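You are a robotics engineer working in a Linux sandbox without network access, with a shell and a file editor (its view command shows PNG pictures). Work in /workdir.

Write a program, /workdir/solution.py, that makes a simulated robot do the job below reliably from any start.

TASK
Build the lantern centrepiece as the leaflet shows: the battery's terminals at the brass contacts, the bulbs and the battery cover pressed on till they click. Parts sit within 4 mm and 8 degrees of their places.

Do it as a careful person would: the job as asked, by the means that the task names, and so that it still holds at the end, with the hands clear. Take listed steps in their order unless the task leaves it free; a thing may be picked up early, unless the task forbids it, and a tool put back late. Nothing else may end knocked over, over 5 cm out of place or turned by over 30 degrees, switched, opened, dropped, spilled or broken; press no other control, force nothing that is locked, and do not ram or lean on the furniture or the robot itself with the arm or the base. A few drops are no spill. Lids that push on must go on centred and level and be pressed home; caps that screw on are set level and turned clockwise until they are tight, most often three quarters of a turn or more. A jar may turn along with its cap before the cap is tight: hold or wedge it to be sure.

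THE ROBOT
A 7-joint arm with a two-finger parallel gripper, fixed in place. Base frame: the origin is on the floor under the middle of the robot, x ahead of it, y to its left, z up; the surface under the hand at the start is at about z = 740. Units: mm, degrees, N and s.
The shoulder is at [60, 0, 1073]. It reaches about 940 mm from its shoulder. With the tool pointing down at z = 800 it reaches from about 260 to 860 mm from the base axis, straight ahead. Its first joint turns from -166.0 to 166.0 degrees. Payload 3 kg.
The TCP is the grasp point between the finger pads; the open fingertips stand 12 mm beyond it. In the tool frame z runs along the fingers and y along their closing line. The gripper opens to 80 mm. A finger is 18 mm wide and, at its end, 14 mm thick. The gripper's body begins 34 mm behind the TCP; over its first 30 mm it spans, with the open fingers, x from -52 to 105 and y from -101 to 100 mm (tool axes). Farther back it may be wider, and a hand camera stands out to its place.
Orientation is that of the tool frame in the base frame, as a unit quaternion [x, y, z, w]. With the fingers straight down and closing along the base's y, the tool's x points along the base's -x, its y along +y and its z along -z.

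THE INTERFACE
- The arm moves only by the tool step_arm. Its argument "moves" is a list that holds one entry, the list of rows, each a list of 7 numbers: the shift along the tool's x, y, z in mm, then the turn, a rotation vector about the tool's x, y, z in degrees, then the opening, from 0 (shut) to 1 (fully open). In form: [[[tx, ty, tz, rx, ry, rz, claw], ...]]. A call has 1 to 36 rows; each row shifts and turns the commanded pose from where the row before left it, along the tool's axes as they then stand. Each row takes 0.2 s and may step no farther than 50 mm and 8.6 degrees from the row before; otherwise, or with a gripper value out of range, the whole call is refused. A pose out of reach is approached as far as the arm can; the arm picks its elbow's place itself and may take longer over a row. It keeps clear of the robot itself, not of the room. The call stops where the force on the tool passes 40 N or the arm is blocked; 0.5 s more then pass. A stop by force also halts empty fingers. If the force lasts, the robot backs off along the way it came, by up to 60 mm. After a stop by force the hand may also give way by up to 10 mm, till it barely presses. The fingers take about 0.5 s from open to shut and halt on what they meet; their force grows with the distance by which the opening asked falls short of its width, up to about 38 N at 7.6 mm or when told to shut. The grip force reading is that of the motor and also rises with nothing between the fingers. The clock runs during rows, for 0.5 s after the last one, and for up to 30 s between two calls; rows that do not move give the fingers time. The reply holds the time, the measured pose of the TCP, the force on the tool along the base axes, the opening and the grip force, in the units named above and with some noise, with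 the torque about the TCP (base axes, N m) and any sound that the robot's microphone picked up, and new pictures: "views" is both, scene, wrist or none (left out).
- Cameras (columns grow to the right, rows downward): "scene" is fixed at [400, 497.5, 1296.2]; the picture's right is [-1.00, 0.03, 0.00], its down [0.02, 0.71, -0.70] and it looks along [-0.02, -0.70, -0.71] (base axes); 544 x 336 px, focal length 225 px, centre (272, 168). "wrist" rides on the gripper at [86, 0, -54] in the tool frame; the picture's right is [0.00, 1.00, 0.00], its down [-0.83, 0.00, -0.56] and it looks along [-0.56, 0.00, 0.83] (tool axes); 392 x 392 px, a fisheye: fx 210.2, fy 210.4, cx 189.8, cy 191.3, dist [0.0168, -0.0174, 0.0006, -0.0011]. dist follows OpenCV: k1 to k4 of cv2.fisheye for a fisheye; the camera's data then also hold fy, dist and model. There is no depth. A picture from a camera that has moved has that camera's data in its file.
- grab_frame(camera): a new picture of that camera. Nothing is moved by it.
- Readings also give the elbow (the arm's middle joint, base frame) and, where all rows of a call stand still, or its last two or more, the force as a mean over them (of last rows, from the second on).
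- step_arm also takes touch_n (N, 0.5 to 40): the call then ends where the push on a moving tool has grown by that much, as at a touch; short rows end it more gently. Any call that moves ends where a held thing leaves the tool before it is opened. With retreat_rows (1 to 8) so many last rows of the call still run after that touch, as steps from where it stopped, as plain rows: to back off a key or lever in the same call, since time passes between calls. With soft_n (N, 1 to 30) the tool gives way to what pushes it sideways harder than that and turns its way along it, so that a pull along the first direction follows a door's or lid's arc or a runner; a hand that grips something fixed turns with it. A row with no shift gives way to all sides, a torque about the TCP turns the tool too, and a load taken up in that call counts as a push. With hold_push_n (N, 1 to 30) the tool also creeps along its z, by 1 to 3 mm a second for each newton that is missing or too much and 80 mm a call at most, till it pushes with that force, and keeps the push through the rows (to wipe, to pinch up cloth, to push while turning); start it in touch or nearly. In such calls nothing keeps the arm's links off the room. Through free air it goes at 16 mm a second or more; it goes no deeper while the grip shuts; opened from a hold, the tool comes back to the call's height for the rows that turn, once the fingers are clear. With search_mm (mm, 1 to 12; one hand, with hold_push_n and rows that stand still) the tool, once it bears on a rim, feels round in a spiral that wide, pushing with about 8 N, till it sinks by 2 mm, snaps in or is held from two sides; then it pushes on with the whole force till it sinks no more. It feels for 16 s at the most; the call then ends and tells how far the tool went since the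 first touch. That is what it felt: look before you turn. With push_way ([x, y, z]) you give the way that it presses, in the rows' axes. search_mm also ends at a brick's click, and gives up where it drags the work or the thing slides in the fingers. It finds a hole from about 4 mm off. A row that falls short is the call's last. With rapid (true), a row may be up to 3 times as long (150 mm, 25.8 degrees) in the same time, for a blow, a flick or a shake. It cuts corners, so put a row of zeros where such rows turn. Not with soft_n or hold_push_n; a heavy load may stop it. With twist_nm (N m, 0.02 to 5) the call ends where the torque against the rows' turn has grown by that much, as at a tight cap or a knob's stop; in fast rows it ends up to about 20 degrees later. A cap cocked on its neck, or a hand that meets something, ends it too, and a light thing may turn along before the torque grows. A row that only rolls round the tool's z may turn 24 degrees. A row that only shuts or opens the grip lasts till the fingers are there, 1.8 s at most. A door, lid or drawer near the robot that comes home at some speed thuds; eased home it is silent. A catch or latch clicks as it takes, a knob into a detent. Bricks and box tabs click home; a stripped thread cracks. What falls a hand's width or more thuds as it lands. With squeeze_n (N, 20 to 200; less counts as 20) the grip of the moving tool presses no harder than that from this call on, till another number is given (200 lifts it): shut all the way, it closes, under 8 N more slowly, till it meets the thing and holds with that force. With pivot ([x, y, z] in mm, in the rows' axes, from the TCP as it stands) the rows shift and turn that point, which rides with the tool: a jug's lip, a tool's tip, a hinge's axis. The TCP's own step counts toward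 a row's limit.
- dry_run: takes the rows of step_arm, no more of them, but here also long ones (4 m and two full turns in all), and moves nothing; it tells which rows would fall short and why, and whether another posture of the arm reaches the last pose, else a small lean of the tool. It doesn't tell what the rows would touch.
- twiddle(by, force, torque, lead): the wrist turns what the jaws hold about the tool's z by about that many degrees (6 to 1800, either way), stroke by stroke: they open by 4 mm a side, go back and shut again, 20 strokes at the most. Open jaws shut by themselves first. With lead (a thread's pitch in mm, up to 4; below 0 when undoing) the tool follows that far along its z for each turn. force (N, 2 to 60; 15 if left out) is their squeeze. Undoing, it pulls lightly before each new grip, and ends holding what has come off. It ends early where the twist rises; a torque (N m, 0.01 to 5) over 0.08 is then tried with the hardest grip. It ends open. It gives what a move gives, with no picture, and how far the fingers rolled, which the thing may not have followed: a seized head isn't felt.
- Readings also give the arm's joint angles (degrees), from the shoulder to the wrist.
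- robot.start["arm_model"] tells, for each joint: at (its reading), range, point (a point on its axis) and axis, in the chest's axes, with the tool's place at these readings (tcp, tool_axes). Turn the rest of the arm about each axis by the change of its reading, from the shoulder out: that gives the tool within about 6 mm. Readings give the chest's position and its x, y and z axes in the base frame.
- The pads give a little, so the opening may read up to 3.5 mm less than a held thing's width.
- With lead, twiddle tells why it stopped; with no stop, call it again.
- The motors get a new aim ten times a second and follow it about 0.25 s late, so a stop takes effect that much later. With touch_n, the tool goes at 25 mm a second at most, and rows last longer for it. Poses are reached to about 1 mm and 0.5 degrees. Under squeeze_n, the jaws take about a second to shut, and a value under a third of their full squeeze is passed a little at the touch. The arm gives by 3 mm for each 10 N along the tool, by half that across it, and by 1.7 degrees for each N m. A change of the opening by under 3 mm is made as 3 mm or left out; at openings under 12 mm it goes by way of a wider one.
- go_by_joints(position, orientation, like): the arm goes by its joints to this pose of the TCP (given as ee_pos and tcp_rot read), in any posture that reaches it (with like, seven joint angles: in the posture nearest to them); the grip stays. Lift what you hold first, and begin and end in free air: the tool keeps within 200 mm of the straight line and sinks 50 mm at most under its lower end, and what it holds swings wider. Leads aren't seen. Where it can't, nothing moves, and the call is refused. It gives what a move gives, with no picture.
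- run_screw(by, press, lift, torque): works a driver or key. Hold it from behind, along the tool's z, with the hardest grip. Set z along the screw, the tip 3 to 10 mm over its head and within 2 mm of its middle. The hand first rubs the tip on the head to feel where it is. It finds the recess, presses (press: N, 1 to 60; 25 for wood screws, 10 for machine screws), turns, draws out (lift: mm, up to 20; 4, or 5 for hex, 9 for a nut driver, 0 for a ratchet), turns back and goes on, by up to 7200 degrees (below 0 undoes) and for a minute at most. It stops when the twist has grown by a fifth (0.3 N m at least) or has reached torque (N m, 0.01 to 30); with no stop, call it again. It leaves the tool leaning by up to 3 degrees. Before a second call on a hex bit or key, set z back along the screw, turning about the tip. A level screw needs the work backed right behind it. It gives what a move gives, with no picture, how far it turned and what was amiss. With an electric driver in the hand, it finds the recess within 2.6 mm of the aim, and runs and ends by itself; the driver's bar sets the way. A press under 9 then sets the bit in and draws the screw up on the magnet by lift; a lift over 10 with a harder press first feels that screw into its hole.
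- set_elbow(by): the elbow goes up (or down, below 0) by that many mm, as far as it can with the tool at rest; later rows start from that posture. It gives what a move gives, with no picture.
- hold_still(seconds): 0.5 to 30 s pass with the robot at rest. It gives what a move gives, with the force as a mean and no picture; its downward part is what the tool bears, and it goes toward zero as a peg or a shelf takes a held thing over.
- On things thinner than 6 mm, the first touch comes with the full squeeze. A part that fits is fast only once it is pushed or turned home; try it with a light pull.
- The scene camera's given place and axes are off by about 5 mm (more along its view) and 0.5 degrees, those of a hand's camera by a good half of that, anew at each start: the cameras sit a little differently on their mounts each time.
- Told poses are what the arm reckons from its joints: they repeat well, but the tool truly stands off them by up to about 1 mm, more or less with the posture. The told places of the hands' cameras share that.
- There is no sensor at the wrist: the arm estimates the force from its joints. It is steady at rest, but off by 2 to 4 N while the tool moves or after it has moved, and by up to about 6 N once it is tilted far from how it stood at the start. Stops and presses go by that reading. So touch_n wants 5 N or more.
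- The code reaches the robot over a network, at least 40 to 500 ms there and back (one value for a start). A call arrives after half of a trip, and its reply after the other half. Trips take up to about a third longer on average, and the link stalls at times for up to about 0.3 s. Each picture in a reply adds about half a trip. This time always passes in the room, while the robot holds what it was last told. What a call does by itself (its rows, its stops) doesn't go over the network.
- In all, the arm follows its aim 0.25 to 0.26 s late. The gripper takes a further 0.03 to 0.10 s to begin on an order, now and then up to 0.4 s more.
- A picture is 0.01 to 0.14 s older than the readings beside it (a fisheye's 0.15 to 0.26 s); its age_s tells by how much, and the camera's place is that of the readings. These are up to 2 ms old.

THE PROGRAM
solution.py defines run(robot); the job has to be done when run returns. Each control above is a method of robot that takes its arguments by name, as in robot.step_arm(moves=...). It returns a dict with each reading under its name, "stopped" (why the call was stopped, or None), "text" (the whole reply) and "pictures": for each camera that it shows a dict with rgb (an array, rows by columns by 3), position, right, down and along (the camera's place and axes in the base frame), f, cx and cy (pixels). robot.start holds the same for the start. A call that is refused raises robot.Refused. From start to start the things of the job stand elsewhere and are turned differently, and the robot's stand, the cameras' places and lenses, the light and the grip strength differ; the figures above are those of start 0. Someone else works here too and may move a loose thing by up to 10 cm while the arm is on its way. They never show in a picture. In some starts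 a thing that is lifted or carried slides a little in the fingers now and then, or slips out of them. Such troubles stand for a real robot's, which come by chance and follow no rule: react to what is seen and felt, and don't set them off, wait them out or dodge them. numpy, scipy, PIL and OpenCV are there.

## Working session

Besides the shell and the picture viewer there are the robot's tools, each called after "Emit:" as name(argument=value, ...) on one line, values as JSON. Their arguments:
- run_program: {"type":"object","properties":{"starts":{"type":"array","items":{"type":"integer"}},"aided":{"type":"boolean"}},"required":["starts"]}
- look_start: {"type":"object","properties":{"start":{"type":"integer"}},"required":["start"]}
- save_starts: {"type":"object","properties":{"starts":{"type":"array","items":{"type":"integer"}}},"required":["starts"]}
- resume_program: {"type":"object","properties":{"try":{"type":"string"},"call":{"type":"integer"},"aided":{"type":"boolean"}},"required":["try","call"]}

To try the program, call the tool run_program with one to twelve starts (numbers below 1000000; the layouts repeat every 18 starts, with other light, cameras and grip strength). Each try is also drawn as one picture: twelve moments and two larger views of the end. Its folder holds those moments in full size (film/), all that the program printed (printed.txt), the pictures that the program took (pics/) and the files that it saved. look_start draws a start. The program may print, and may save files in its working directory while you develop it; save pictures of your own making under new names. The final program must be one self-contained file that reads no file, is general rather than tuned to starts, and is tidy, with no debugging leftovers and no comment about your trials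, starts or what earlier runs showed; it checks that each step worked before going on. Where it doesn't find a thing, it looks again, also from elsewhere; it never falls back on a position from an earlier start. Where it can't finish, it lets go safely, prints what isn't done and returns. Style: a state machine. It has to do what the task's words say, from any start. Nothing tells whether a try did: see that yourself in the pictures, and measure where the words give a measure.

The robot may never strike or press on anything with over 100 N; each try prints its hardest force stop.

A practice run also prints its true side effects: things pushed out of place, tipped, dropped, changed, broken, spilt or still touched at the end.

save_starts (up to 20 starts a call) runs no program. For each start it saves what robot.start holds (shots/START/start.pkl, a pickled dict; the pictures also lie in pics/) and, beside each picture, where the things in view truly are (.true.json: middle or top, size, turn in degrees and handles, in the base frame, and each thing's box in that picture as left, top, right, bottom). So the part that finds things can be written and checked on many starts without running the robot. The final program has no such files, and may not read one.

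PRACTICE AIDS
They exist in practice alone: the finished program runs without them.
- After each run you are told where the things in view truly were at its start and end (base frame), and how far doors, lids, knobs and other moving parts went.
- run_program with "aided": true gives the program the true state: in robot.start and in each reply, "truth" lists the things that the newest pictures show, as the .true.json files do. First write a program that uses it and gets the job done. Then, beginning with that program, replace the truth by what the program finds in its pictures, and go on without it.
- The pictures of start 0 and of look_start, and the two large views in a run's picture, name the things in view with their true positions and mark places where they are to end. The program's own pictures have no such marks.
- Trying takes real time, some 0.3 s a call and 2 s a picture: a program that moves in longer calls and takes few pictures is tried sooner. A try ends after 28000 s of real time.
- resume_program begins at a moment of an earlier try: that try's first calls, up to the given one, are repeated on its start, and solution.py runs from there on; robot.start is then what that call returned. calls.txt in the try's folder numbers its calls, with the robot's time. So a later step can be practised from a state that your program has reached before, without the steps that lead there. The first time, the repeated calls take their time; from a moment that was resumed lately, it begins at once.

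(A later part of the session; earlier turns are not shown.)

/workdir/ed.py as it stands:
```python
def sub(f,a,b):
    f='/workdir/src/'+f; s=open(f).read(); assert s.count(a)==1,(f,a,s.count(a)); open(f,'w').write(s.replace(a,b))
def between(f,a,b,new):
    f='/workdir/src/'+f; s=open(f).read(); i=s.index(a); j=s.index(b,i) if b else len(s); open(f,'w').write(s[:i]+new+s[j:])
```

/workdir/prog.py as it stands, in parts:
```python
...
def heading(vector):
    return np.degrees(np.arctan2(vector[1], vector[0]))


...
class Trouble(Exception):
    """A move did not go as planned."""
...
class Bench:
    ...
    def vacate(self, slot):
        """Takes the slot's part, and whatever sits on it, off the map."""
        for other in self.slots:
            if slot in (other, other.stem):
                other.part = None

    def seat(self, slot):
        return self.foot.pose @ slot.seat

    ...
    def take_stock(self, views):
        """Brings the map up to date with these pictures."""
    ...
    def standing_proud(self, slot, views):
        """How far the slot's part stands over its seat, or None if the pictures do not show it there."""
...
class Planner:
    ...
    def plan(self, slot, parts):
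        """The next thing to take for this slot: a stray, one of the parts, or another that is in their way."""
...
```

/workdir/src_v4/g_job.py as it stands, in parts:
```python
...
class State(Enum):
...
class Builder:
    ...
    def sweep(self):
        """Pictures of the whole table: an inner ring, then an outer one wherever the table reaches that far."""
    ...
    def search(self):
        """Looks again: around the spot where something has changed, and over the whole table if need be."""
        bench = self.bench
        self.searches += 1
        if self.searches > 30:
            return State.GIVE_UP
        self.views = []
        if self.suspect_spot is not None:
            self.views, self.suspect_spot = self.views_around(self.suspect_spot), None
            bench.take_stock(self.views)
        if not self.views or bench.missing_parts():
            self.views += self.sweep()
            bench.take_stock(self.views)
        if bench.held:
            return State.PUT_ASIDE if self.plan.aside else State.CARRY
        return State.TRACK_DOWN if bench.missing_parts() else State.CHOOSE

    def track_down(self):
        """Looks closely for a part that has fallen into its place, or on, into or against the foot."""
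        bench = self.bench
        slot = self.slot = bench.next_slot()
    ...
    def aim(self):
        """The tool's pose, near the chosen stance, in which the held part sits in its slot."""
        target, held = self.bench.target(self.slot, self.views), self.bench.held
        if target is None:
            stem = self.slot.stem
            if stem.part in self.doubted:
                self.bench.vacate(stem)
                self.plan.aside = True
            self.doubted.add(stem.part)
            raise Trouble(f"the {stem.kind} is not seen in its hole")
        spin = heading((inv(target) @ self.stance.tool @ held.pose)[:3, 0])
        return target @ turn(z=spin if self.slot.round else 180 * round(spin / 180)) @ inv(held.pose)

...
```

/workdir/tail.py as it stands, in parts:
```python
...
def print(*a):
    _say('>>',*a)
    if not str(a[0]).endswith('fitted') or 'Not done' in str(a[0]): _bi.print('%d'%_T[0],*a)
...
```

```bash
cd /workdir && cat > e1.py <<'E'
from ed import *
between('g_job.py','''        if target is None:
            stem = self.slot.stem''','''        spin = heading(''','''        if target is None:
            stem = self.slot.stem.part
            if stem not in self.doubted:
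                self.doubted.add(stem)
                raise Trouble(f"the {stem.kind} is not seen in its hole")
            target = self.bench.seat(self.slot)
''')
sub('g_job.py','''            self.views += self.sweep()
            bench.take_stock(self.views)
        if bench.held:
''','''            self.views += self.sweep()
            bench.take_stock(self.views)
        stem = self.slot.stem
        if stem and stem.part in self.doubted and bench.standing_proud(stem, self.views) is None:
            print(f"the {stem.kind} is out of its hole")
            bench.vacate(stem)
            self.plan.aside = True
        if bench.held:
''')
E
python e1.py; grep -n "self.plan.aside" src/g_job.py; sed -n '/def search/,/def track_down/p' src/g_job.py
```

```text
250:            self.plan.aside = True
252:            return State.PUT_ASIDE if self.plan.aside else State.CARRY
326:        return State.PUT_ASIDE if self.plan.aside else State.CARRY
437:        self.plan.aside = True
    def search(self):
        """Looks again: around the spot where something has changed, and over the whole table if need be."""
        bench = self.bench
        self.searches += 1
        if self.searches > 30:
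            return State.GIVE_UP
        self.views = []
        if self.suspect_spot is not None:
            self.views, self.suspect_spot = self.views_around(self.suspect_spot), None
            bench.take_stock(self.views)
        if not self.views or bench.missing_parts():
            self.views += self.sweep()
            bench.take_stock(self.views)
        stem = self.slot.stem
        if stem and stem.part in self.doubted and bench.standing_proud(stem, self.views) is None:
            print(f"the {stem.kind} is out of its hole")
            bench.vacate(stem)
            self.plan.aside = True
        if bench.held:
            return State.PUT_ASIDE if self.plan.aside else State.CARRY
        return State.TRACK_DOWN if bench.missing_parts() else State.CHOOSE

    def track_down(self):
```

```bash
cd /workdir && grep -n "aside\|doubted" src/*.py && cat build.sh
```

```text
src/e_plan.py:107:    for aside, side, lean in product(range(-21, 22, 3), (-1, 1), range(30, 38)):
src/e_plan.py:108:        tool = shift(*thing.centre) @ hand(heading(thing.centre) + aside + 90 * side) @ turn(x=side * lean)
src/f_map.py:167:    """How to take a part, and whether it is to be put aside rather than fitted."""
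src/f_map.py:172:    aside: bool = False
src/f_map.py:176:        """Whether it is uncertain how the part will lie once it is put aside."""
src/f_map.py:239:        """The best plan to fill the slot, straight away or by putting the part aside first."""
src/f_map.py:247:        return best([direct, take and place and replace(take, cost=take.cost + DETOUR + place.cost, aside=True)])
src/f_map.py:253:            return replace(stray, aside=True)
src/f_map.py:272:        return best([plan, take and replace(take, cost=take.cost + ideal.cost + DETOUR * len(blockers), aside=True)])
src/g_job.py:31:        self.suspect_spot, self.doubted = None, set()
src/g_job.py:139:        aside = np.degrees((85 + 35 * (self.searches % 3)) / radius)
src/g_job.py:140:        return self.views_from([self.lookout(bearing + side * aside, radius + out, 235, 10 if radius < 600 else 0)
src/g_job.py:159:        self.doubted.add(thing)
src/g_job.py:165:            near = thing not in self.doubted and norm(thing.centre - spot) < 220
src/g_job.py:247:        if stem and stem.part in self.doubted and bench.standing_proud(stem, self.views) is None:
src/g_job.py:250:            self.plan.aside = True
src/g_job.py:252:            return State.PUT_ASIDE if self.plan.aside else State.CARRY
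src/g_job.py:284:        pose = bench.found_again(part, high, 0.25 if part in self.doubted else 0.45)
src/g_job.py:317:        self.doubted.clear()
src/g_job.py:326:        return State.PUT_ASIDE if self.plan.aside else State.CARRY
src/g_job.py:338:        if not bench.follow_foot(self.views) and bench.foot not in self.doubted:
src/g_job.py:348:            if stem not in self.doubted:
src/g_job.py:349:                self.doubted.add(stem)
src/g_job.py:363:        if not self.bench.follow_foot(self.views[-1:]) and self.bench.foot not in self.doubted:
src/g_job.py:434:    def put_aside(self):
src/g_job.py:437:        self.plan.aside = True
src/g_job.py:453:        print(f"{part.kind} put aside")
src/g_job.py:491:                self.put_aside()
#!/bin/sh
cd /workdir; cat src/[a-y]_*.py > prog.py; cp prog.py solution.py; for f in "$@"; do cat $f >> solution.py; done
```

```bash
cd /workdir && cat src/g_job.py
```

```text
# ---------------------------------------------------------------- the job

class State(Enum):
    SURVEY = auto()
    CALIBRATE = auto()
    CHOOSE = auto()
    SEARCH = auto()
    TRACK_DOWN = auto()
    APPROACH = auto()
    GRASP = auto()
    CARRY = auto()
    INSERT = auto()
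    CHECK = auto()
    PRESS = auto()
    PUT_ASIDE = auto()
    RECOVER = auto()
    INSPECT = auto()
    GIVE_UP = auto()
    DONE = auto()


class Builder:
    """The state machine; each state is a method that returns the next state."""

    def __init__(self, robot):
        self.arm, self.kinematics, self.bench = Arm(robot), Kinematics(robot.start), Bench()
        self.planner = Planner(self.kinematics, self.bench)
        self.optics, self.views = Optics(MOUNT), []
        self.slot = self.plan = self.stance = None
        self.as_grasped, self.held_width = None, 0.0
        self.suspect_spot, self.doubted = None, set()
        self.surveys = self.searches = self.troubles = 0

    def run(self):
        state = State.SURVEY
        while state is not State.DONE:
            try:
                state = getattr(self, state.name.lower())()
            except (Trouble, self.arm.robot.Refused) as trouble:
                print(f"{state.name.lower()}: {trouble}")
                self.troubles += 1
                state = State.RECOVER if self.troubles < 25 else State.GIVE_UP
        undone = [f"{slot.kind} not fitted" if not slot.part else f"no click from a {slot.kind}"
                  for slot in self.bench.slots if not slot.part or slot.needs_click and not slot.clicked]
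        print("Not done: " + ", ".join(undone) if undone else "The centrepiece is built.")

    # ---- moving

    def check_hold(self):
        held = self.bench.held
        if held and self.arm.gap < self.held_width - max(4, 0.15 * self.held_width):
            self.bench.held = None
            raise Trouble(f"the {held.kind} is no longer between the fingers")

    def feel(self, goal, pace, **options):
        """A straight move that may end at a touch; tells whether it went all the way."""
        free = self.arm.slide(goal, pace, **options)
        self.check_hold()
        return free

    def slide(self, goal, pace=25, **options):
        """A straight move through free air."""
        for _ in range(2):
            if not self.feel(goal, pace, **options):
                raise Trouble(f"the hand was stopped: {self.arm.stopped}")
            if norm(goal[:3, 3] - self.arm.pose[:3, 3]) < 4:
                return
        raise Trouble("the hand fell short of its aim")

    def rise(self, by, pace=25):
        self.slide(shift(z=by) @ self.arm.pose, pace)

    def travel(self, stance, above=0.0):
        """Takes the hand over everything to a point above the stance."""
        goal = replace(stance, tool=shift(z=above) @ stance.tool)
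        first, swing, last = self.planner.space().route(
            self.arm.pose, self.arm.joints, goal, self.arm.gap, self.bench.held)
        if norm(first[:3, 3] - self.arm.pose[:3, 3]) > 5:
            self.slide(first, 35)
        stops = np.linspace(swing[0], swing[-1], int(abs(swing[-1] - swing[0])[:6].max() // 40) + 2)
        for start, end in zip(stops, stops[1:]):
            tools = self.kinematics.forward(np.linspace(start, end, 5)[1:])[0]
            if not self.arm.swing(tools[-1], end):
                for tool in tools:
                    self.slide(tool)
            self.check_hold()
            if self.arm.stopped:
                raise Trouble(f"the arm was stopped: {self.arm.stopped}")
        if norm(last[:3, 3] - goal.tool[:3, 3]) > 1:
            self.slide(goal.tool, 30)

    def push(self, limit):
        """Pushes straight down until there is a click or the force is reached, then takes the load off."""
        clicks = self.arm.clicks
        for _ in range(16):
            if self.arm.clicks > clicks or self.arm.force[2] > limit:
                break
            self.arm.sink(1.2)
            if self.arm.stopped:
                break
        for _ in range(4):
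            if self.arm.force[2] > 5:
                self.arm.sink(-0.28 * (self.arm.force[2] - 2))
        self.check_hold()

    def let_go(self):
        self.bench.held = None
        self.arm.jaws(self.plan.grip.opening)

    def set_down(self, tool):
        """Lowers the held part toward this pose of the tool till it touches, lets go and rises."""
        self.slide(shift(z=18) @ tool)
        self.feel(shift(z=-3) @ tool, 1, touch_n=6)
        self.let_go()
        self.rise(40, 10)
        self.rise(GATE - 40)

    # ---- looking

    def look(self):
        picture = self.arm.picture()
        self.check_hold()
        return View(picture, self.arm.gap, self.optics, self.bench.held)

    def views_from(self, tools):
        views = []
        for stance in filter(None, self.planner.space().stances(tools, 61, (), rise=0) if tools else ()):
            self.travel(stance)
            views.append(self.look())
        return views

    def lookout(self, bearing, radius, height, tilt):
        return self.kinematics.around_shoulder(bearing, radius, self.bench.table + height) @ hand(0, tilt)

    def views_around(self, spot):
        """Pictures of a spot and its surroundings from three places, other ones for each search."""
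        bearing, radius = self.kinematics.polar(spot)
        radius = np.clip(radius - 20 - 50 * (self.searches % 2), 360, 690)
        aside = np.degrees((85 + 35 * (self.searches % 3)) / radius)
        return self.views_from([self.lookout(bearing + side * aside, radius + out, 235, 10 if radius < 600 else 0)
                                for side, out in ((-1, 0), (0, -45), (1, 0))])

    def sweep(self):
        """Pictures of the whole table: an inner ring, then an outer one wherever the table reaches that far."""
        offset, nearer = (0, 0.5, -0.3)[self.surveys % 3], 35 * (self.surveys % 2)
        self.surveys += 1
        views = self.views_from([self.lookout(25 * (k + offset), 470 - nearer, 260, 10) for k in range(-3, 4)])
        if self.bench.white is None:
            self.bench.white = table_colour(views)
        inner = [self.bench.overview(view) for view in views]
        bearings = [bearing for bearing in 15 * (np.arange(6, -7, -1) + offset) if any(
            overview.shows_table_at(self.kinematics.around_shoulder(bearing, radius, 0)[:3, 3])
            for overview in inner for radius in (620, 690))]
        return views + self.views_from([self.lookout(bearing, 690 - nearer, 290, 0) for bearing in bearings])

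    def doubt(self, thing):
        print(f"the {thing.kind} is not where it was seen")
        self.suspect_spot = thing.centre
        self.doubted.add(thing)
        return State.SEARCH

    def moved_neighbour(self, overview, spot):
        """A loose thing near the spot that the picture should show but does not, or None."""
        for thing in self.bench.loose:
            near = thing not in self.doubted and norm(thing.centre - spot) < 220
            if near and overview.sees(thing, self.bench.things(thing)):
                if self.bench.found_again(thing, overview) is None:
                    return thing
        return None

    def settle(self, part, pose):
        """Takes over a newly measured place on the table; a standing round part keeps its old turn."""
        if part.kind not in ANGULAR and part.pose[2, 2] > 0.8:
            pose = shift(*(pose - part.pose)[:3, 3]) @ part.pose
        part.pose = slid(part.pose, pose)

    def measure_hold(self, view):
        """Finds how the held part sits in the fingers; tells whether it has slid there."""
        expected = Thing(self.bench.held.kind, self.as_grasped)
        pose, share = locate_in_hand(expected, view)
        lower = sagged_in_hand(expected, view, share)
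        if lower is not None:
            print(f"the {expected.kind} has slid in the fingers")
            self.as_grasped = pose = lower
        self.bench.held, view.held = Thing(expected.kind, pose), Thing(expected.kind, view.tool @ pose)
        return lower is not None

    # ---- states

    def survey(self):
        """Looks over the table for the leaflet and the foot."""
        bench = self.bench
        if self.surveys > 2:
            return State.GIVE_UP
        self.arm.jaws(80)
        self.views = self.sweep()
        overviews = [bench.overview(view) for view in self.views]
        bench.leaflet = bench.leaflet or find_leaflet(overviews)
        bench.foot = next(iter(find_things(overviews, bench.things(bench.foot), ["foot"])), None)
        return State.CALIBRATE if bench.foot else State.SURVEY

    def calibrate(self):
        """Looks at the foot from all sides to learn how the camera sits, then maps the parts."""
        bench = self.bench
        bearing, _ = self.kinematics.polar(bench.foot.centre)
        views = self.views_from([
            shift(*bench.foot.centre[:2], bench.table + height) @ turn(z=bearing + yaw) @ shift(out) @ hand(0, tilt)
            for yaw, tilt, out, height in ((-90, 20, 10, 170), (0, 0, 50, 180), (80, 20, 10, 170), (170, 0, 50, 180))])
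        if len(views) < 2:
            return State.SURVEY
        mount, zoom, pose, share = calibrate(bench.foot, views)
        if share < 0.5:
            return State.SURVEY
        self.optics.mount, self.optics.zoom = mount, zoom * self.optics.zoom
        bench.foot.pose, bench.table = pose, pose[2, 3]
        bench.take_stock(views + self.views)
        if bench.unaccounted():
            bench.take_stock(self.views + self.sweep())
        return State.CHOOSE

    def choose(self):
        """Takes up the next step of the leaflet."""
        if not self.bench.next_slot():
            return State.INSPECT
        self.slot = self.bench.next_slot()
        parts = [thing for thing in self.bench.loose if thing.kind == self.slot.kind]
        self.slot.tries += 1
        if self.slot.tries > 14:
            return State.GIVE_UP
        self.plan = self.planner.plan(self.slot, parts) if parts else None
        return State.APPROACH if self.plan else State.SEARCH

    def search(self):
        """Looks again: around the spot where something has changed, and over the whole table if need be."""
        bench = self.bench
        self.searches += 1
        if self.searches > 30:
            return State.GIVE_UP
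        self.views = []
        if self.suspect_spot is not None:
            self.views, self.suspect_spot = self.views_around(self.suspect_spot), None
            bench.take_stock(self.views)
        if not self.views or bench.missing_parts():
            self.views += self.sweep()
            bench.take_stock(self.views)
        stem = self.slot.stem
        if stem and stem.part in self.doubted and bench.standing_proud(stem, self.views) is None:
            print(f"the {stem.kind} is out of its hole")
            bench.vacate(stem)
            self.plan.aside = True
        if bench.held:
            return State.PUT_ASIDE if self.plan.aside else State.CARRY
        return State.TRACK_DOWN if bench.missing_parts() else State.CHOOSE

    def track_down(self):
        """Looks closely for a part that has fallen into its place, or on, into or against the foot."""
        bench = self.bench
        slot = self.slot = bench.next_slot()
        may_stay = not slot.adopted and (slot.clicked or slot.kind != "cover")
        if may_stay and slot.kind in bench.missing_parts():
            close = [bench.overview(view) for view in self.views_around(bench.seat(slot)[:3, 3])]
            if len(close) > 1 and bench.lies_in(slot, close):
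                print(f"the {slot.kind} lies in its place")
                slot.part, slot.adopted, slot.presses = Thing(slot.kind, bench.seat(slot)), True, 0
                return State.CHECK
        overviews = [bench.overview(view) for view in self.views]
        for kind in bench.missing_parts():
            for spot in islice(stray_spots(kind, overviews, bench.things()), 3):
                close = [bench.overview(view) for view in self.views_around(spot)]
                stray = find_stray(kind, spot, close, bench.things(), bench.foot)
                if stray:
                    bench.loose.append(stray)
                    break
        return State.CHOOSE

    def approach(self):
        """Goes over the part and makes sure that it and its neighbours are still where they were."""
        bench, part, grip = self.bench, self.plan.part, self.plan.grip
        self.stance = self.plan.stance
        if self.arm.gap < 60:
            self.arm.jaws(70)
        self.travel(self.stance, GATE)
        high = bench.overview(self.look())
        pose = bench.found_again(part, high, 0.25 if part in self.doubted else 0.45)
        moved = part if pose is None else self.moved_neighbour(high, part.centre)
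        if not moved:
            self.settle(part, pose)
            self.arm.opening = grip.opening / 80
            self.slide(shift(z=38) @ grip.on(part))
            pose, shares = locate(part, [high.view, self.look()], (2, 2, 0.5, 0, 0, 4), bench.things(part))
            if shares[1] > max(0.2, 0.45 * shares[0]):
                self.settle(part, pose)
                return State.GRASP
            self.rise(GATE - 38)
        if moved in (None, part):
            self.planner.shunned.append(self.stance.tool)
        return self.doubt(moved or part)

    def grasp(self):
        """Closes the fingers on the part and lifts it."""
        part, grip = self.plan.part, self.plan.grip
        goal = grip.on(part)
        self.bench.loose.remove(part)
        self.slide(goal @ shift(z=-16) if grip.snug else shift(z=4) @ goal, 5, touch_n=9)
        if not self.feel(goal, 2, touch_n=9):
            self.arm.sink(-1)
        self.arm.jaws(0, squeeze_n=20)
        if part.kind not in LANTERNS:
            self.arm.jaws(0, squeeze_n=200)
        if not -3.5 < self.arm.gap - grip.width < (16 if self.plan.rough else 3.5):
            raise Trouble(f"the fingers did not close on the {part.kind}")
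        along = (inv(self.arm.pose) @ goal)[:3, 3]
        self.as_grasped = shift(along[0], 0, along[2]) @ inv(grip.pose)
        self.held_width = min(self.arm.gap, grip.width + 1)
        self.bench.held = Thing(part.kind, self.as_grasped)
        self.slot.clicked = self.slot.adopted = False
        self.doubted.clear()
        self.rise(15, 8)
        self.rise(GATE - 15)
        self.measure_hold(self.look())
        if self.arm.gap < self.held_width - 0.7 and part.kind not in LANTERNS and not self.plan.rough:
            print(f"the {part.kind} is working loose")
            self.set_down(goal)
            self.suspect_spot = part.centre
            return State.SEARCH
        return State.PUT_ASIDE if self.plan.aside else State.CARRY

    def carry(self):
        """Brings the part over its slot and looks whether anything has moved meanwhile."""
        bench = self.bench
        self.stance = self.planner.fitting_stance(self.slot, bench.held, self.held_width)
        if not self.stance:
            return State.PUT_ASIDE
        self.travel(self.stance, self.slot.entry + 45)
        self.views = [self.look()]
        if self.measure_hold(self.views[0]):
            return State.CARRY
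        if not bench.follow_foot(self.views) and bench.foot not in self.doubted:
            return self.doubt(bench.foot)
        moved = self.moved_neighbour(bench.overview(self.views[0]), self.stance.tool[:3, 3])
        return self.doubt(moved) if moved else State.INSERT

    def aim(self):
        """The tool's pose, near the chosen stance, in which the held part sits in its slot."""
        target, held = self.bench.target(self.slot, self.views), self.bench.held
        if target is None:
            stem = self.slot.stem.part
            if stem not in self.doubted:
                self.doubted.add(stem)
                raise Trouble(f"the {stem.kind} is not seen in its hole")
            target = self.bench.seat(self.slot)
        spin = heading((inv(target) @ self.stance.tool @ held.pose)[:3, 0])
        return target @ turn(z=spin if self.slot.round else 180 * round(spin / 180)) @ inv(held.pose)

    def insert(self):
        """Lowers the part into its slot, feeling around if it meets a rim, and presses it till it clicks."""
        slot = self.slot
        self.slide(shift(z=slot.entry + 12) @ self.aim(), 12)
        self.views.append(self.look())
        if self.measure_hold(self.views[-1]):
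            self.rise(33)
            return State.CARRY
        if not self.bench.follow_foot(self.views[-1:]) and self.bench.foot not in self.doubted:
            self.rise(33)
            return self.doubt(self.bench.foot)
        goal = self.aim()
        stop = self.planner.release_height(goal)
        sideways = turn(z=heading(goal[:3, 1]))[:2, :2]
        for offset in [(0, 0), (0, 1.5), (0, -1.5), (1.3, 0), (-1.3, 0), (0, 3), (0, -3),
                       *product((1.5, -1.5), (1.8, -1.8))]:
            if self.try_to_seat(shift(*sideways @ offset) @ goal, stop):
                self.let_go()
                slot.part = Thing(slot.kind, self.bench.seat(slot))
                self.rise(40, 10)
                return State.CHECK
        print(f"the {slot.kind} does not go in")
        self.planner.shunned.append(self.stance.tool)
        self.rise(slot.entry + 45)
        return State.PUT_ASIDE

    def try_to_seat(self, goal, stop):
        """Goes straight down toward the goal, to `stop` mm over it at most; tells whether the part is in."""
        slot, clicks = self.slot, self.arm.clicks
        for height in (5, 2.5, 1.5):
            self.feel(shift(z=slot.entry + height) @ goal, 4)
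        for _ in range(2):
            self.feel(shift(z=stop or -4) @ goal, 1.5, touch_n=12 if slot.kind in HEAD_TOP else 7)
            short = self.arm.pose[2, 3] - goal[2, 3] - stop
            if slot.needs_click or not 2.5 < short < slot.entry - stop - 3:
                break
        if slot.needs_click and short < 5 and self.arm.clicks == clicks:
            self.push(28)
        slot.clicked, slot.presses = self.arm.clicks > clicks, 0
        if slot.kind == "cover":
            return slot.clicked
        return short < max(0.4 * (slot.entry - stop), 5 * slot.needs_click)

    def check(self):
        """Looks whether the part sits right down in its slot."""
        bench, slot = self.bench, self.slot
        view = self.look()
        self.rise(45)
        bench.follow_foot([view])
        proud = bench.standing_proud(slot, [view])
        if proud is None:
            proud = bench.standing_proud(slot, self.views_around(bench.seat(slot)[:3, 3]))
        if proud is None:
            part, slot.part = slot.part, None
            return self.doubt(part)
        if (not slot.clicked if slot.needs_click else proud > 3.5) and slot.presses < 3:
            return State.PRESS
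        print(f"{slot.kind} fitted")
        return State.CHOOSE

    def press(self):
        """Presses the part home with the closed fingertips."""
        slot, clicks = self.slot, self.arm.clicks
        print(f"pressing the {slot.kind} home")
        slot.presses += 1
        self.stance = self.planner.pressing_stance(slot)
        if not self.stance:
            return State.CHOOSE
        self.arm.jaws(0)
        self.travel(self.stance, 60)
        self.slide(shift(z=14) @ self.stance.tool)
        self.feel(shift(z=-4) @ self.stance.tool, 1.5, touch_n=7)
        if self.arm.clicks == clicks:
            self.push(24 + 4 * slot.presses if slot.needs_click else 10)
        slot.clicked |= self.arm.clicks > clicks
        self.rise(30, 10)
        self.arm.jaws(60)
        return State.CHECK

    def put_aside(self):
        """Sets the held part down on a free spot, from where it can be taken better."""
        bench, tilt = self.bench, self.plan.grip.set_down
        self.plan.aside = True
        if tilt is None:
            self.stance = self.planner.parking_stance(self.slot, self.held_width)
        else:
            self.stance = self.planner.tipping_stance(tilt, self.held_width)
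        if not self.stance:
            return State.GIVE_UP
        self.travel(self.stance, GATE - 25)
        view = self.look()
        if self.measure_hold(view):
            return State.PUT_ASIDE
        moved = self.moved_neighbour(bench.overview(view), self.stance.tool[:3, 3])
        if moved:
            return self.doubt(moved)
        part = Thing(bench.held.kind, self.stance.tool @ bench.held.pose)
        self.set_down(self.stance.tool)
        print(f"{part.kind} put aside")
        if self.plan.rough:
            self.suspect_spot = part.centre
            return State.SEARCH
        bench.loose.append(part)
        return State.CHOOSE

    def get_clear(self):
        if not self.bench.held:
            self.arm.jaws(max(self.arm.gap, self.plan.grip.opening if self.plan else 80))
        self.arm.slide(shift(z=max(self.bench.table + 190 - self.arm.pose[2, 3], 20)) @ self.arm.pose, 15)

    def recover(self):
        """Gets the hand clear after a mishap, so as to look at what has changed."""
        self.suspect_spot = self.arm.pose[:3, 3]
        if self.stance:
            self.planner.shunned.append(self.stance.tool)
        self.get_clear()
        return State.SEARCH if self.slot else State.SURVEY

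    def inspect(self):
        """A last look at the lanterns and the cover, with the hand clear."""
        bench = self.bench
        self.arm.jaws(80)
        views = self.views_around(bench.foot.centre)
        bench.follow_foot(views)
        for slot in bench.slots:
            if slot.kind in LANTERNS + ("cover",) and slot.tries < 4:
                in_sight = [view for view in views if edges_in_sight(slot.part, view, bench.things(slot.part)) > 25]
                if in_sight and bench.standing_proud(slot, in_sight) is None:
                    part, slot.part = slot.part, None
                    return self.doubt(part)
        return State.DONE

    def give_up(self):
        """Sets down whatever is still held and takes the hand away."""
        if self.bench.held:
            try:
                self.put_aside()
            except Trouble as trouble:
                print(f"give_up: {trouble}")
        if self.bench.held:
            self.arm.slide(shift(z=self.bench.table - self.arm.pose[2, 3]) @ self.arm.pose, 4, touch_n=6)
            self.let_go()
        self.get_clear()
        return State.DONE


def run(robot):
    Builder(robot).run()
```

```bash
cd /workdir && python - <<'E'
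from ed import sub
sub('g_job.py','''        if stem and stem.part in self.doubted and bench.standing_proud(stem, self.views) is None:
            print(f"the {stem.kind} is out of its hole")
            bench.vacate(stem)
            self.plan.aside = True
        if bench.held:
            return State.PUT_ASIDE if self.plan.aside else State.CARRY
''','''        stem_gone = stem and stem.part in self.doubted and bench.standing_proud(stem, self.views) is None
        if stem_gone:
            print(f"the {stem.kind} is out of its hole")
            bench.vacate(stem)
        if bench.held:
            return State.PUT_ASIDE if stem_gone or self.plan.aside else State.CARRY
''')
E
./build.sh tail.py drop3.py && python lint.py; cat drop3.py; sed -n 1,175p src/f_map.py
```

```text
2027 lines

# ======== development: fake readings, to exercise the rare branches ========
_D=Counter()
_mh=Builder.measure_hold
def _hold(self,view):
    import sys
    r=_mh(self,view); k=self.bench.held.kind
    if sys._getframe(1).f_code.co_name=='grasp' and k in('bulb','medium stem') and not _D[k] and not self.plan.rough:
        _D[k]=1; self.held_width+=1
    return r
Builder.measure_hold=_hold
_tg=Bench.target
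def _target(self,slot,views):
    k=('bulb','red lantern')[int(self.foot.pose[0,3])%2]
    if slot.kind==k and slot.stem.kind=='long stem' and _D['t']<2: _D['t']+=1; return None
    return _tg(self,slot,views)
Bench.target=_target
_sp=Bench.standing_proud
def _proud(self,slot,views):
    import sys
    k=('cover','white lantern')[int(self.foot.pose[1,3])%2]
    if sys._getframe(1).f_code.co_name=='inspect' and slot.kind==k and not _D['i']: _D['i']=1; return None
    return _sp(self,slot,views)
Bench.standing_proud=_proud
# ---------------------------------------------------------------- the map

@dataclass(eq=False)
class Slot:
    """A place in the centrepiece: `seat` is its pose on the foot, `entry` the depth of the fit."""
    kind: str
    seat: np.ndarray
    entry: float
    stem: "Slot" = None
    needs_click: bool = False
    part: Thing = None
    clicked: bool = False
    adopted: bool = False
    tries: int = 0
    presses: int = 0

    @property
    def turns(self):
        return {"battery": [0], "cover": [0, 180]}.get(self.kind, range(0, 360, 15))

    @property
    def round(self):
        return len(self.turns) > 2


def leaflet_slots():
    """The places in the order of the leaflet's steps; within a step the low outer ones come first."""
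    row = [(0, "short stem", "white lantern"), (4, "short stem", "white lantern"),
           (1, "medium stem", "yellow lantern"), (3, "medium stem", "yellow lantern"),
           (2, "long stem", "red lantern")]
    stems = [Slot(kind, shift(*HOLES[hole], SOCKET_FLOOR), 20) for hole, kind, _ in row]
    tops = [stem.seat @ shift(z=HEAD_TOP[stem.kind]) for stem in stems]
    return [Slot("battery", shift(0, POCKET_Y, SOCKET_FLOOR), 20),
            Slot("cover", shift(0, POCKET_Y, 25.3), 3, needs_click=True), *stems,
            *(Slot("bulb", top, PIN, stem, needs_click=True) for stem, top in zip(stems, tops)),
            *(Slot(kind, top, 29, stem) for stem, top, (_, _, kind) in zip(stems, tops, row))]


class Bench:
    """What stands where on the table, what is in the hand, and what has been fitted."""

    def __init__(self):
        self.table, self.white = TABLE, None
        self.foot, self.leaflet, self.loose, self.held = None, None, [], None
        self.slots = leaflet_slots()
        self.ground = np.zeros((0, 2))

    def fitted(self):
        return [slot.part for slot in self.slots if slot.part]

    def things(self, *but):
        everything = [self.foot, self.leaflet, *self.loose, *self.fitted()]
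        return [thing for thing in everything if thing and thing not in but]

    def next_slot(self):
        return next((slot for slot in self.slots if not slot.part), None)

    def unaccounted(self):
        """How many of each kind are neither on the table, in the hand nor fitted."""
        expected = Counter([slot.kind for slot in self.slots if not slot.part] + ["holder"])
        return expected - Counter(thing.kind for thing in self.loose + [self.held] if thing)

    def missing_parts(self):
        return self.unaccounted() - Counter(["holder"])

    def vacate(self, slot):
        """Takes the slot's part, and whatever sits on it, off the map."""
        for other in self.slots:
            if slot in (other, other.stem):
                other.part = None

    def seat(self, slot):
        return self.foot.pose @ slot.seat

    def right_at(self, slot):
        """The things that the fingers come close to when they work at this slot."""
        if slot.stem:
            return [other.part for other in self.slots if slot.stem in (other, other.stem)]
        return [self.foot] + self.fitted()[:2]

    def overview(self, view):
        return Overview(view, self.white, self.table, self.foot)

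    def move_foot(self, pose):
        change = slid(self.foot.pose, pose) @ inv(self.foot.pose)
        for thing in [self.foot, *self.fitted()]:
            thing.pose = change @ thing.pose

    def follow_foot(self, views):
        """Corrects the foot's place by these pictures; tells whether it may still be near there."""
        others = self.things(self.foot)
        views = [view for view in views
                 if edges_in_sight(self.foot, view, others + [view.held] * bool(view.held)) > 40]
        if not views:
            return True
        riders = [slot.part for slot in self.slots[1:] if slot.part and not slot.stem]
        pose, shares = locate(self.foot, views, (0.5, 0.5, 0.6, 0, 0, 0.15), others, (3, 2, 1.5), riders=riders)
        if shares.mean() < 0.7:
            pushed = locate(self.foot, views, (8, 8, 0.3, 0, 0, 3), others, (12, 8, 5, 3, 2, 1.5), riders=riders)
            if pushed[1].mean() > shares.mean() + 0.12:
                pose, shares = pushed
        if shares.mean() > 0.35:
            self.move_foot(pose)
        return shares.mean() > 0.35

    def found_again(self, thing, overview, enough=0.25):
        """The pose of a loose thing in a close picture, or None if it is not near its old place."""
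        found = []
        for x, y in ((0, 0), (6, 0), (-6, 0), (0, 6), (0, -6)):
            guess = Thing(thing.kind, shift(x, y) @ thing.pose)
            pose, shares = locate(guess, [overview.view], (3, 3, 0.7, 0, 0, 8), self.things(thing), (6, 4, 2.5, 1.5))
            found.append((shares[0], pose))
            if shares[0] > 0.65:
                break
        share, pose = max(found, key=lambda entry: entry[0])
        if share > enough and share * overview.likeness(Thing(thing.kind, pose), overview.shown) > 0.08:
            return pose
        return None

    def take_stock(self, views):
        """Brings the map up to date with these pictures."""
        overviews = [self.overview(view) for view in views]
        if not self.follow_foot([overview.view for overview in overviews if overview.sees(self.foot)][:4]):
            for foot in find_things(overviews, [self.leaflet] * bool(self.leaflet), ["foot"]):
                self.move_foot(foot.pose)
        for thing in list(self.loose):
            others = self.things(thing)
            seen = [overview for overview in overviews if overview.sees(thing, others)]
            if len(seen) > 1 and trust(thing, seen, others) < 0.7 * TRUSTED:
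                self.loose.remove(thing)
        if self.unaccounted():
            self.loose += find_things(overviews, self.things(), self.unaccounted())
        ground = np.vstack([self.ground, cloud(self.things())[:, :2]])
        self.ground = ground[ConvexHull(ground).vertices]

    def target(self, slot, views):
        """The slot's seat, measured on its stem if it has one; None if that stem is not there."""
        if not slot.stem:
            return self.seat(slot)
        stem = slot.stem.part
        pose, shares = locate(stem, views, (0.8, 0.8, 0.5, 0.5, 0.5, 0), self.things(stem), pivot=stem.pose[:3, 3])
        return pose @ shift(z=HEAD_TOP[stem.kind]) if shares.max() > 0.2 else None

    def lies_in(self, slot, overviews):
        """Whether the pictures show, by colour and outline, a part of the slot's kind in or just over its seat."""
        guesses = [Thing(slot.kind, shift(z=z) @ self.seat(slot)) for z in (0, 4, 8)]
        return any(borne_out(guess, overviews, self.things(), (1, 1, 1.5, 0, 0, 0.5))[1] > 0.2 for guess in guesses)

    def standing_proud(self, slot, views):
        """How far the slot's part stands over its seat, or None if the pictures do not show it there."""
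        seat, others = self.seat(slot), self.things(slot.part)
        found = []
        for z in (0, 4, 8):
            pose, shares = locate(Thing(slot.kind, shift(z=z) @ seat), views, (1, 1, 1.5, 0, 0, 0.5), others)
            found.append((shares.max(initial=0) - 0.015 * z, pose[2, 3] - seat[2, 3]))
        share, height = max(found)
        return height if share > 0.33 else None


# ---------------------------------------------------------------- planning

DETOUR = 14


@dataclass
class Plan:
    """How to take a part, and whether it is to be put aside rather than fitted."""
    part: Thing
    grip: Grip
    stance: Stance
    cost: float
    aside: bool = False

    @property
    def rough(self):
```

Emit:
run_program(starts=[121,122], aided=true)

```text
start 121: the program ran to its end; ended at 1409 s after 1006 calls; force stops 0; side effects: none; picture: runs/029_start121/film.png
truly, at the start (base frame, mm): oak centrepiece foot middle [480.0, 195.0, 754.0], turned 105.0 degrees; short stem middle [651.0, 508.0, 769.0], turned -179.0 degrees; small white lantern middle [697.0, -171.0, 763.0], turned 172.0 degrees; medium stem middle [643.0, 101.0, 781.0], turned -13.0 degrees; small yellow lantern middle [573.0, -60.0, 763.0], turned -63.0 degrees; long stem middle [576.0, 433.0, 794.0], turned 40.0 degrees; small red lantern middle [728.0, -15.0, 763.0], turned 26.0 degrees; medium stem middle [703.0, 338.0, 781.0], turned 53.0 degrees; small yellow lantern middle [864.0, -110.0, 763.0], turned 20.0 degrees; short stem middle [707.0, 601.0, 769.0], turned 128.0 degrees; small white lantern middle [576.0, -140.0, 763.0], turned -173.0 degrees; block battery middle [757.0, 63.0, 748.0], turned -126.0 degrees; lantern bulb middle [699.0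, 448.0, 748.0], turned -14.0 degrees; lantern bulb middle [515.0, 493.0, 748.0], turned 6.0 degrees; lantern bulb middle [623.0, 607.0, 748.0], turned -99.0 degrees; lantern bulb middle [668.0, 395.0, 748.0], turned 55.0 degrees
truly, at the end (base frame, mm): oak centrepiece foot middle [480.0, 195.0, 754.0], turned 105.0 degrees; short stem middle [487.0, 52.0, 777.0], turned 136.0 degrees; small white lantern middle [488.0, 52.0, 821.0], turned -133.0 degrees; medium stem middle [432.0, 255.0, 789.0], turned -138.0 degrees; small yellow lantern middle [469.0, 120.0, 846.0], turned 10.0 degrees; long stem middle [450.0, 187.0, 802.0], turned 26.0 degrees; small red lantern middle [451.0, 188.0, 871.0], turned 101.0 degrees; medium stem middle [469.0, 120.0, 789.0], turned 70.0 degrees; small yellow lantern middle [432.0, 255.0, 846.0], turned 108.0 degrees; small white lantern middle [415.0, 322.0, 821.0], turned -141.0 degrees; battery cover middle [502.0, 201.0, 776.0], turned 105.0 degrees
145 battery put aside
332 long stem put aside
401 the medium stem is working loose
502 medium stem put aside
623 the bulb is working loose
759 pressing the bulb home
847 pressing the bulb home
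913 bulb put aside
969 pressing the bulb home
1022 insert: the long stem is not seen in its hole
1261 insert: the long stem is not seen in its hole
1308 the white lantern is not where it was seen
1395 the white lantern lies in its place
1409 The centrepiece is built.

start 122: the program ran to its end; ended at 1350 s after 870 calls; force stops 0; side effects: none; picture: runs/029_start122/film.png
truly, at the start (base frame, mm): oak centrepiece foot middle [401.0, -226.0, 754.0], turned 14.0 degrees; short stem middle [770.0, -131.0, 769.0], turned -132.0 degrees; small white lantern middle [436.0, -614.0, 763.0], turned -136.0 degrees; medium stem middle [727.0, -312.0, 781.0], turned 63.0 degrees; small yellow lantern middle [241.0, -439.0, 763.0], turned -102.0 degrees; long stem middle [503.0, 17.0, 794.0], turned 106.0 degrees; small red lantern middle [371.0, -539.0, 763.0], turned -143.0 degrees; medium stem middle [731.0, -165.0, 781.0], turned 128.0 degrees; small yellow lantern middle [328.0, -639.0, 763.0], turned 31.0 degrees; short stem middle [833.0, -338.0, 769.0], turned 121.0 degrees; small white lantern middle [125.0, -488.0, 763.0], turned -29.0 degrees; block battery middle [457.0, -525.0, 748.0], turned 175.0 degrees; lantern bulb middle [654.0, -137.0, 748.0], turned -108.0 degrees; lantern bulb middle [620.0, -75.0, 748.0], turned -165.0 degrees; lantern bulb middle [856.0, -56.0, 748.0], turned 11.0 degrees; lantern bulb middle [678.0, -85.0, 748.0], turned 120.0 degrees
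truly, at the end (base frame, mm): oak centrepiece foot middle [401.0, -226.0, 754.0], turned 14.0 degrees; short stem middle [529.0, -162.0, 777.0], turned 169.0 degrees; small white lantern middle [530.0, -162.0, 821.0], turned -108.0 degrees; medium stem middle [326.0, -214.0, 789.0], turned -139.0 degrees; small yellow lantern middle [327.0, -214.0, 846.0], turned -74.0 degrees; long stem middle [393.0, -196.0, 802.0], turned 71.0 degrees; small red lantern middle [394.0, -197.0, 871.0], turned -83.0 degrees; medium stem middle [461.0, -179.0, 789.0], turned 113.0 degrees; small yellow lantern middle [461.0, -179.0, 846.0], turned 73.0 degrees; short stem middle [258.0, -230.0, 777.0], turned -135.0 degrees; small white lantern middle [259.0, -230.0, 821.0], turned -162.0 degrees; battery cover middle [407.0, -248.0, 776.0], turned -166.0 degrees
130 the battery is not where it was seen
368 the medium stem is working loose
565 the bulb is working loose
894 bulb put aside
1178 insert: the long stem is not seen in its hole
1229 the cover is not where it was seen
1329 the cover lies in its place
1349 The centrepiece is built.
```

```bash
cd /workdir && ./build.sh && python lint.py && cmp prog.py solution.py && rm -rf src_v5 && cp -r src src_v5 && md5sum solution.py && grep -n -i "open(\|truth\|pickle\|imwrite\|np.save\|np.load\|start [0-9]\|trial\|debug\|TODO" solution.py; grep -n "print(" solution.py; sed -n 1,140p solution.py
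```

```text
2027 lines
cc3f4de2aebb650bc2ceee874631c307  solution.py
1475:            trial = self.cheapest(slot, [ideal.part], fewer)
1476:            if trial and trial.cost < ideal.cost + DETOUR:
1565:                print(f"{state.name.lower()}: {trouble}")
1570:        print("Not done: " + ", ".join(undone) if undone else "The centrepiece is built.")
1682:        print(f"the {thing.kind} is not where it was seen")
1708:            print(f"the {expected.kind} has slid in the fingers")
1774:            print(f"the {stem.kind} is out of its hole")
1788:                print(f"the {slot.kind} lies in its place")
1847:            print(f"the {part.kind} is working loose")
1901:        print(f"the {slot.kind} does not go in")
1937:        print(f"{slot.kind} fitted")
1943:        print(f"pressing the {slot.kind} home")
1978:        print(f"{part.kind} put aside")
2018:                print(f"give_up: {trouble}")
"""Builds the lantern centrepiece: battery, cover, stems, bulbs, lanterns.

The hand camera finds the parts by colour and fits their known shapes to the
edges in its pictures. A state machine then fetches, fits and checks one part
after the other. Poses are 4 x 4 matrices in the base frame (mm, degrees).
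"""
from collections import Counter
from dataclasses import dataclass, replace
from enum import Enum, auto
from functools import lru_cache
from itertools import combinations, islice, product

import cv2
import numpy as np
from numpy.linalg import inv, norm
from scipy.spatial import ConvexHull, KDTree
from scipy.spatial.transform import Rotation

# ---------------------------------------------------------------- poses

UP = np.array([0.0, 0.0, 1.0])


def shift(x=0.0, y=0.0, z=0.0):
    pose = np.eye(4)
    pose[:3, 3] = x, y, z
    return pose


def turn(x=0.0, y=0.0, z=0.0):
    pose = np.eye(4)
    pose[:3, :3] = cv2.Rodrigues(np.radians([x, y, z], dtype=float))[0]
    return pose


def nudged(pose, step, pivot=None):
    """The pose shifted and turned by six numbers, given in its parent's axes."""
    pivot = pose[:3, 3] if pivot is None else pivot
    return shift(*(pivot + step[:3])) @ turn(*step[3:6]) @ shift(*-pivot) @ pose


def difference(start, end):
    """The six numbers that nudge one pose into the other."""
    spin = Rotation.from_matrix(end[:3, :3] @ start[:3, :3].T).as_rotvec(degrees=True)
    return np.r_[end[:3, 3] - start[:3, 3], spin]


def slid(old, new):
    """The new pose at the height of the old one."""
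    return shift(z=old[2, 3] - new[2, 3]) @ new


def apply(pose, points):
    return np.asarray(points, float) @ pose[:3, :3].T + pose[:3, 3]


def unit(vectors):
    return vectors / np.maximum(norm(vectors, axis=-1, keepdims=True), 1e-9)


def heading(vector):
    return np.degrees(np.arctan2(vector[1], vector[0]))


def angle(a, b):
    return np.degrees(np.arccos(np.clip(unit(a) @ unit(b), -1, 1)))


def hand(yaw, tilt=0.0):
    """Fingers down and the camera looking toward yaw; a positive tilt raises the camera."""
    return turn(z=yaw) @ turn(y=180 + tilt)


# ---------------------------------------------------------------- shapes

class Piece:
    """A convex solid of one colour, with points strung along its edges."""

    def __init__(self, colour, corners, spacing=2.0, creases=False):
        self.colour, self.corners = colour, np.array(corners, float)
        self.centre = (self.corners.min(0) + self.corners.max(0)) / 2
        self.radius = norm(self.corners - self.centre, axis=1).max()
        hull = ConvexHull(self.corners)
        self.planes = np.unique(hull.equations.round(5), axis=0)
        edges = []
        for face, others in enumerate(hull.neighbors):
            for k, other in enumerate(others):
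                planes = hull.equations[[face, other]]
                bend = planes[0, :3] @ planes[1, :3]
                if other < face or bend > 0.9999:
                    continue
                a, b = self.corners[np.delete(hull.simplices[face], k)]
                count = round(norm(b - a) / spacing + 0.25)
                for along in (np.arange(count) + 0.5) / max(count, 1):
                    edges.append((a + (b - a) * along, unit(b - a), planes, creases and bend < 0.5))
        self.points, self.tangents, self.faces, self.crease = map(np.array, zip(*edges))

    def outline(self, eye):
        """Edge points that show from the eye, their tangents, and which are creases."""
        front = (self.faces @ np.r_[eye, 1] > 0).sum(1)
        keep = (front == 1) | (front == 2) & self.crease
        points, tangents = self.points[keep], self.tangents[keep]
        sense = np.sign((np.cross(tangents, points - eye) * (points - self.centre)).sum(1))
        return points, tangents * sense[:, None], front[keep] == 2

    def hides(self, eye, points, margin=0.02):
        """Which of the points lie in or behind this piece, as seen from the eye."""
        near = self.planes @ np.r_[eye, 1] - margin
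        far = points @ self.planes[:, :3].T + self.planes[:, 3] - margin
        with np.errstate(divide="ignore", invalid="ignore"):
            crossing = near / (near - far)
        enters = np.where(near > 0, crossing, 0).max(1)
        leaves = np.where(far > 0, crossing, 1).min(1)
        return ~((near > 0) & (far > 0)).any(1) & (enters <= leaves)


def box(xs, ys, zs):
    return list(product(xs, ys, zs))


def lathe(*profile, at=(0, 0), sides=28):
    """Corners of a round body with this profile of (radius, height)."""
    turns = np.linspace(0, 2 * np.pi, sides, endpoint=False)
    return [(at[0] + r * np.cos(a), at[1] + r * np.sin(a), z) for r, z in profile for a in turns]


def rod(radius, bottom, top, **options):
    return lathe((radius, bottom), (radius, top), **options)


TABLE = 740.0
FOOT_TOP = 27.8
SOCKET_FLOOR = 7.8
HOLES = [(x, 30.4) for x in (-140, -70, 0, 70, 140)]
POCKET_Y = -22.5
HEAD_TOP = {"short stem": 50.0, "medium stem": 75.0, "long stem": 100.0}
LANTERNS = ("white lantern", "yellow lantern", "red lantern")
ANGULAR = ("foot", "holder", "battery", "cover")
PIN = 8.0
```

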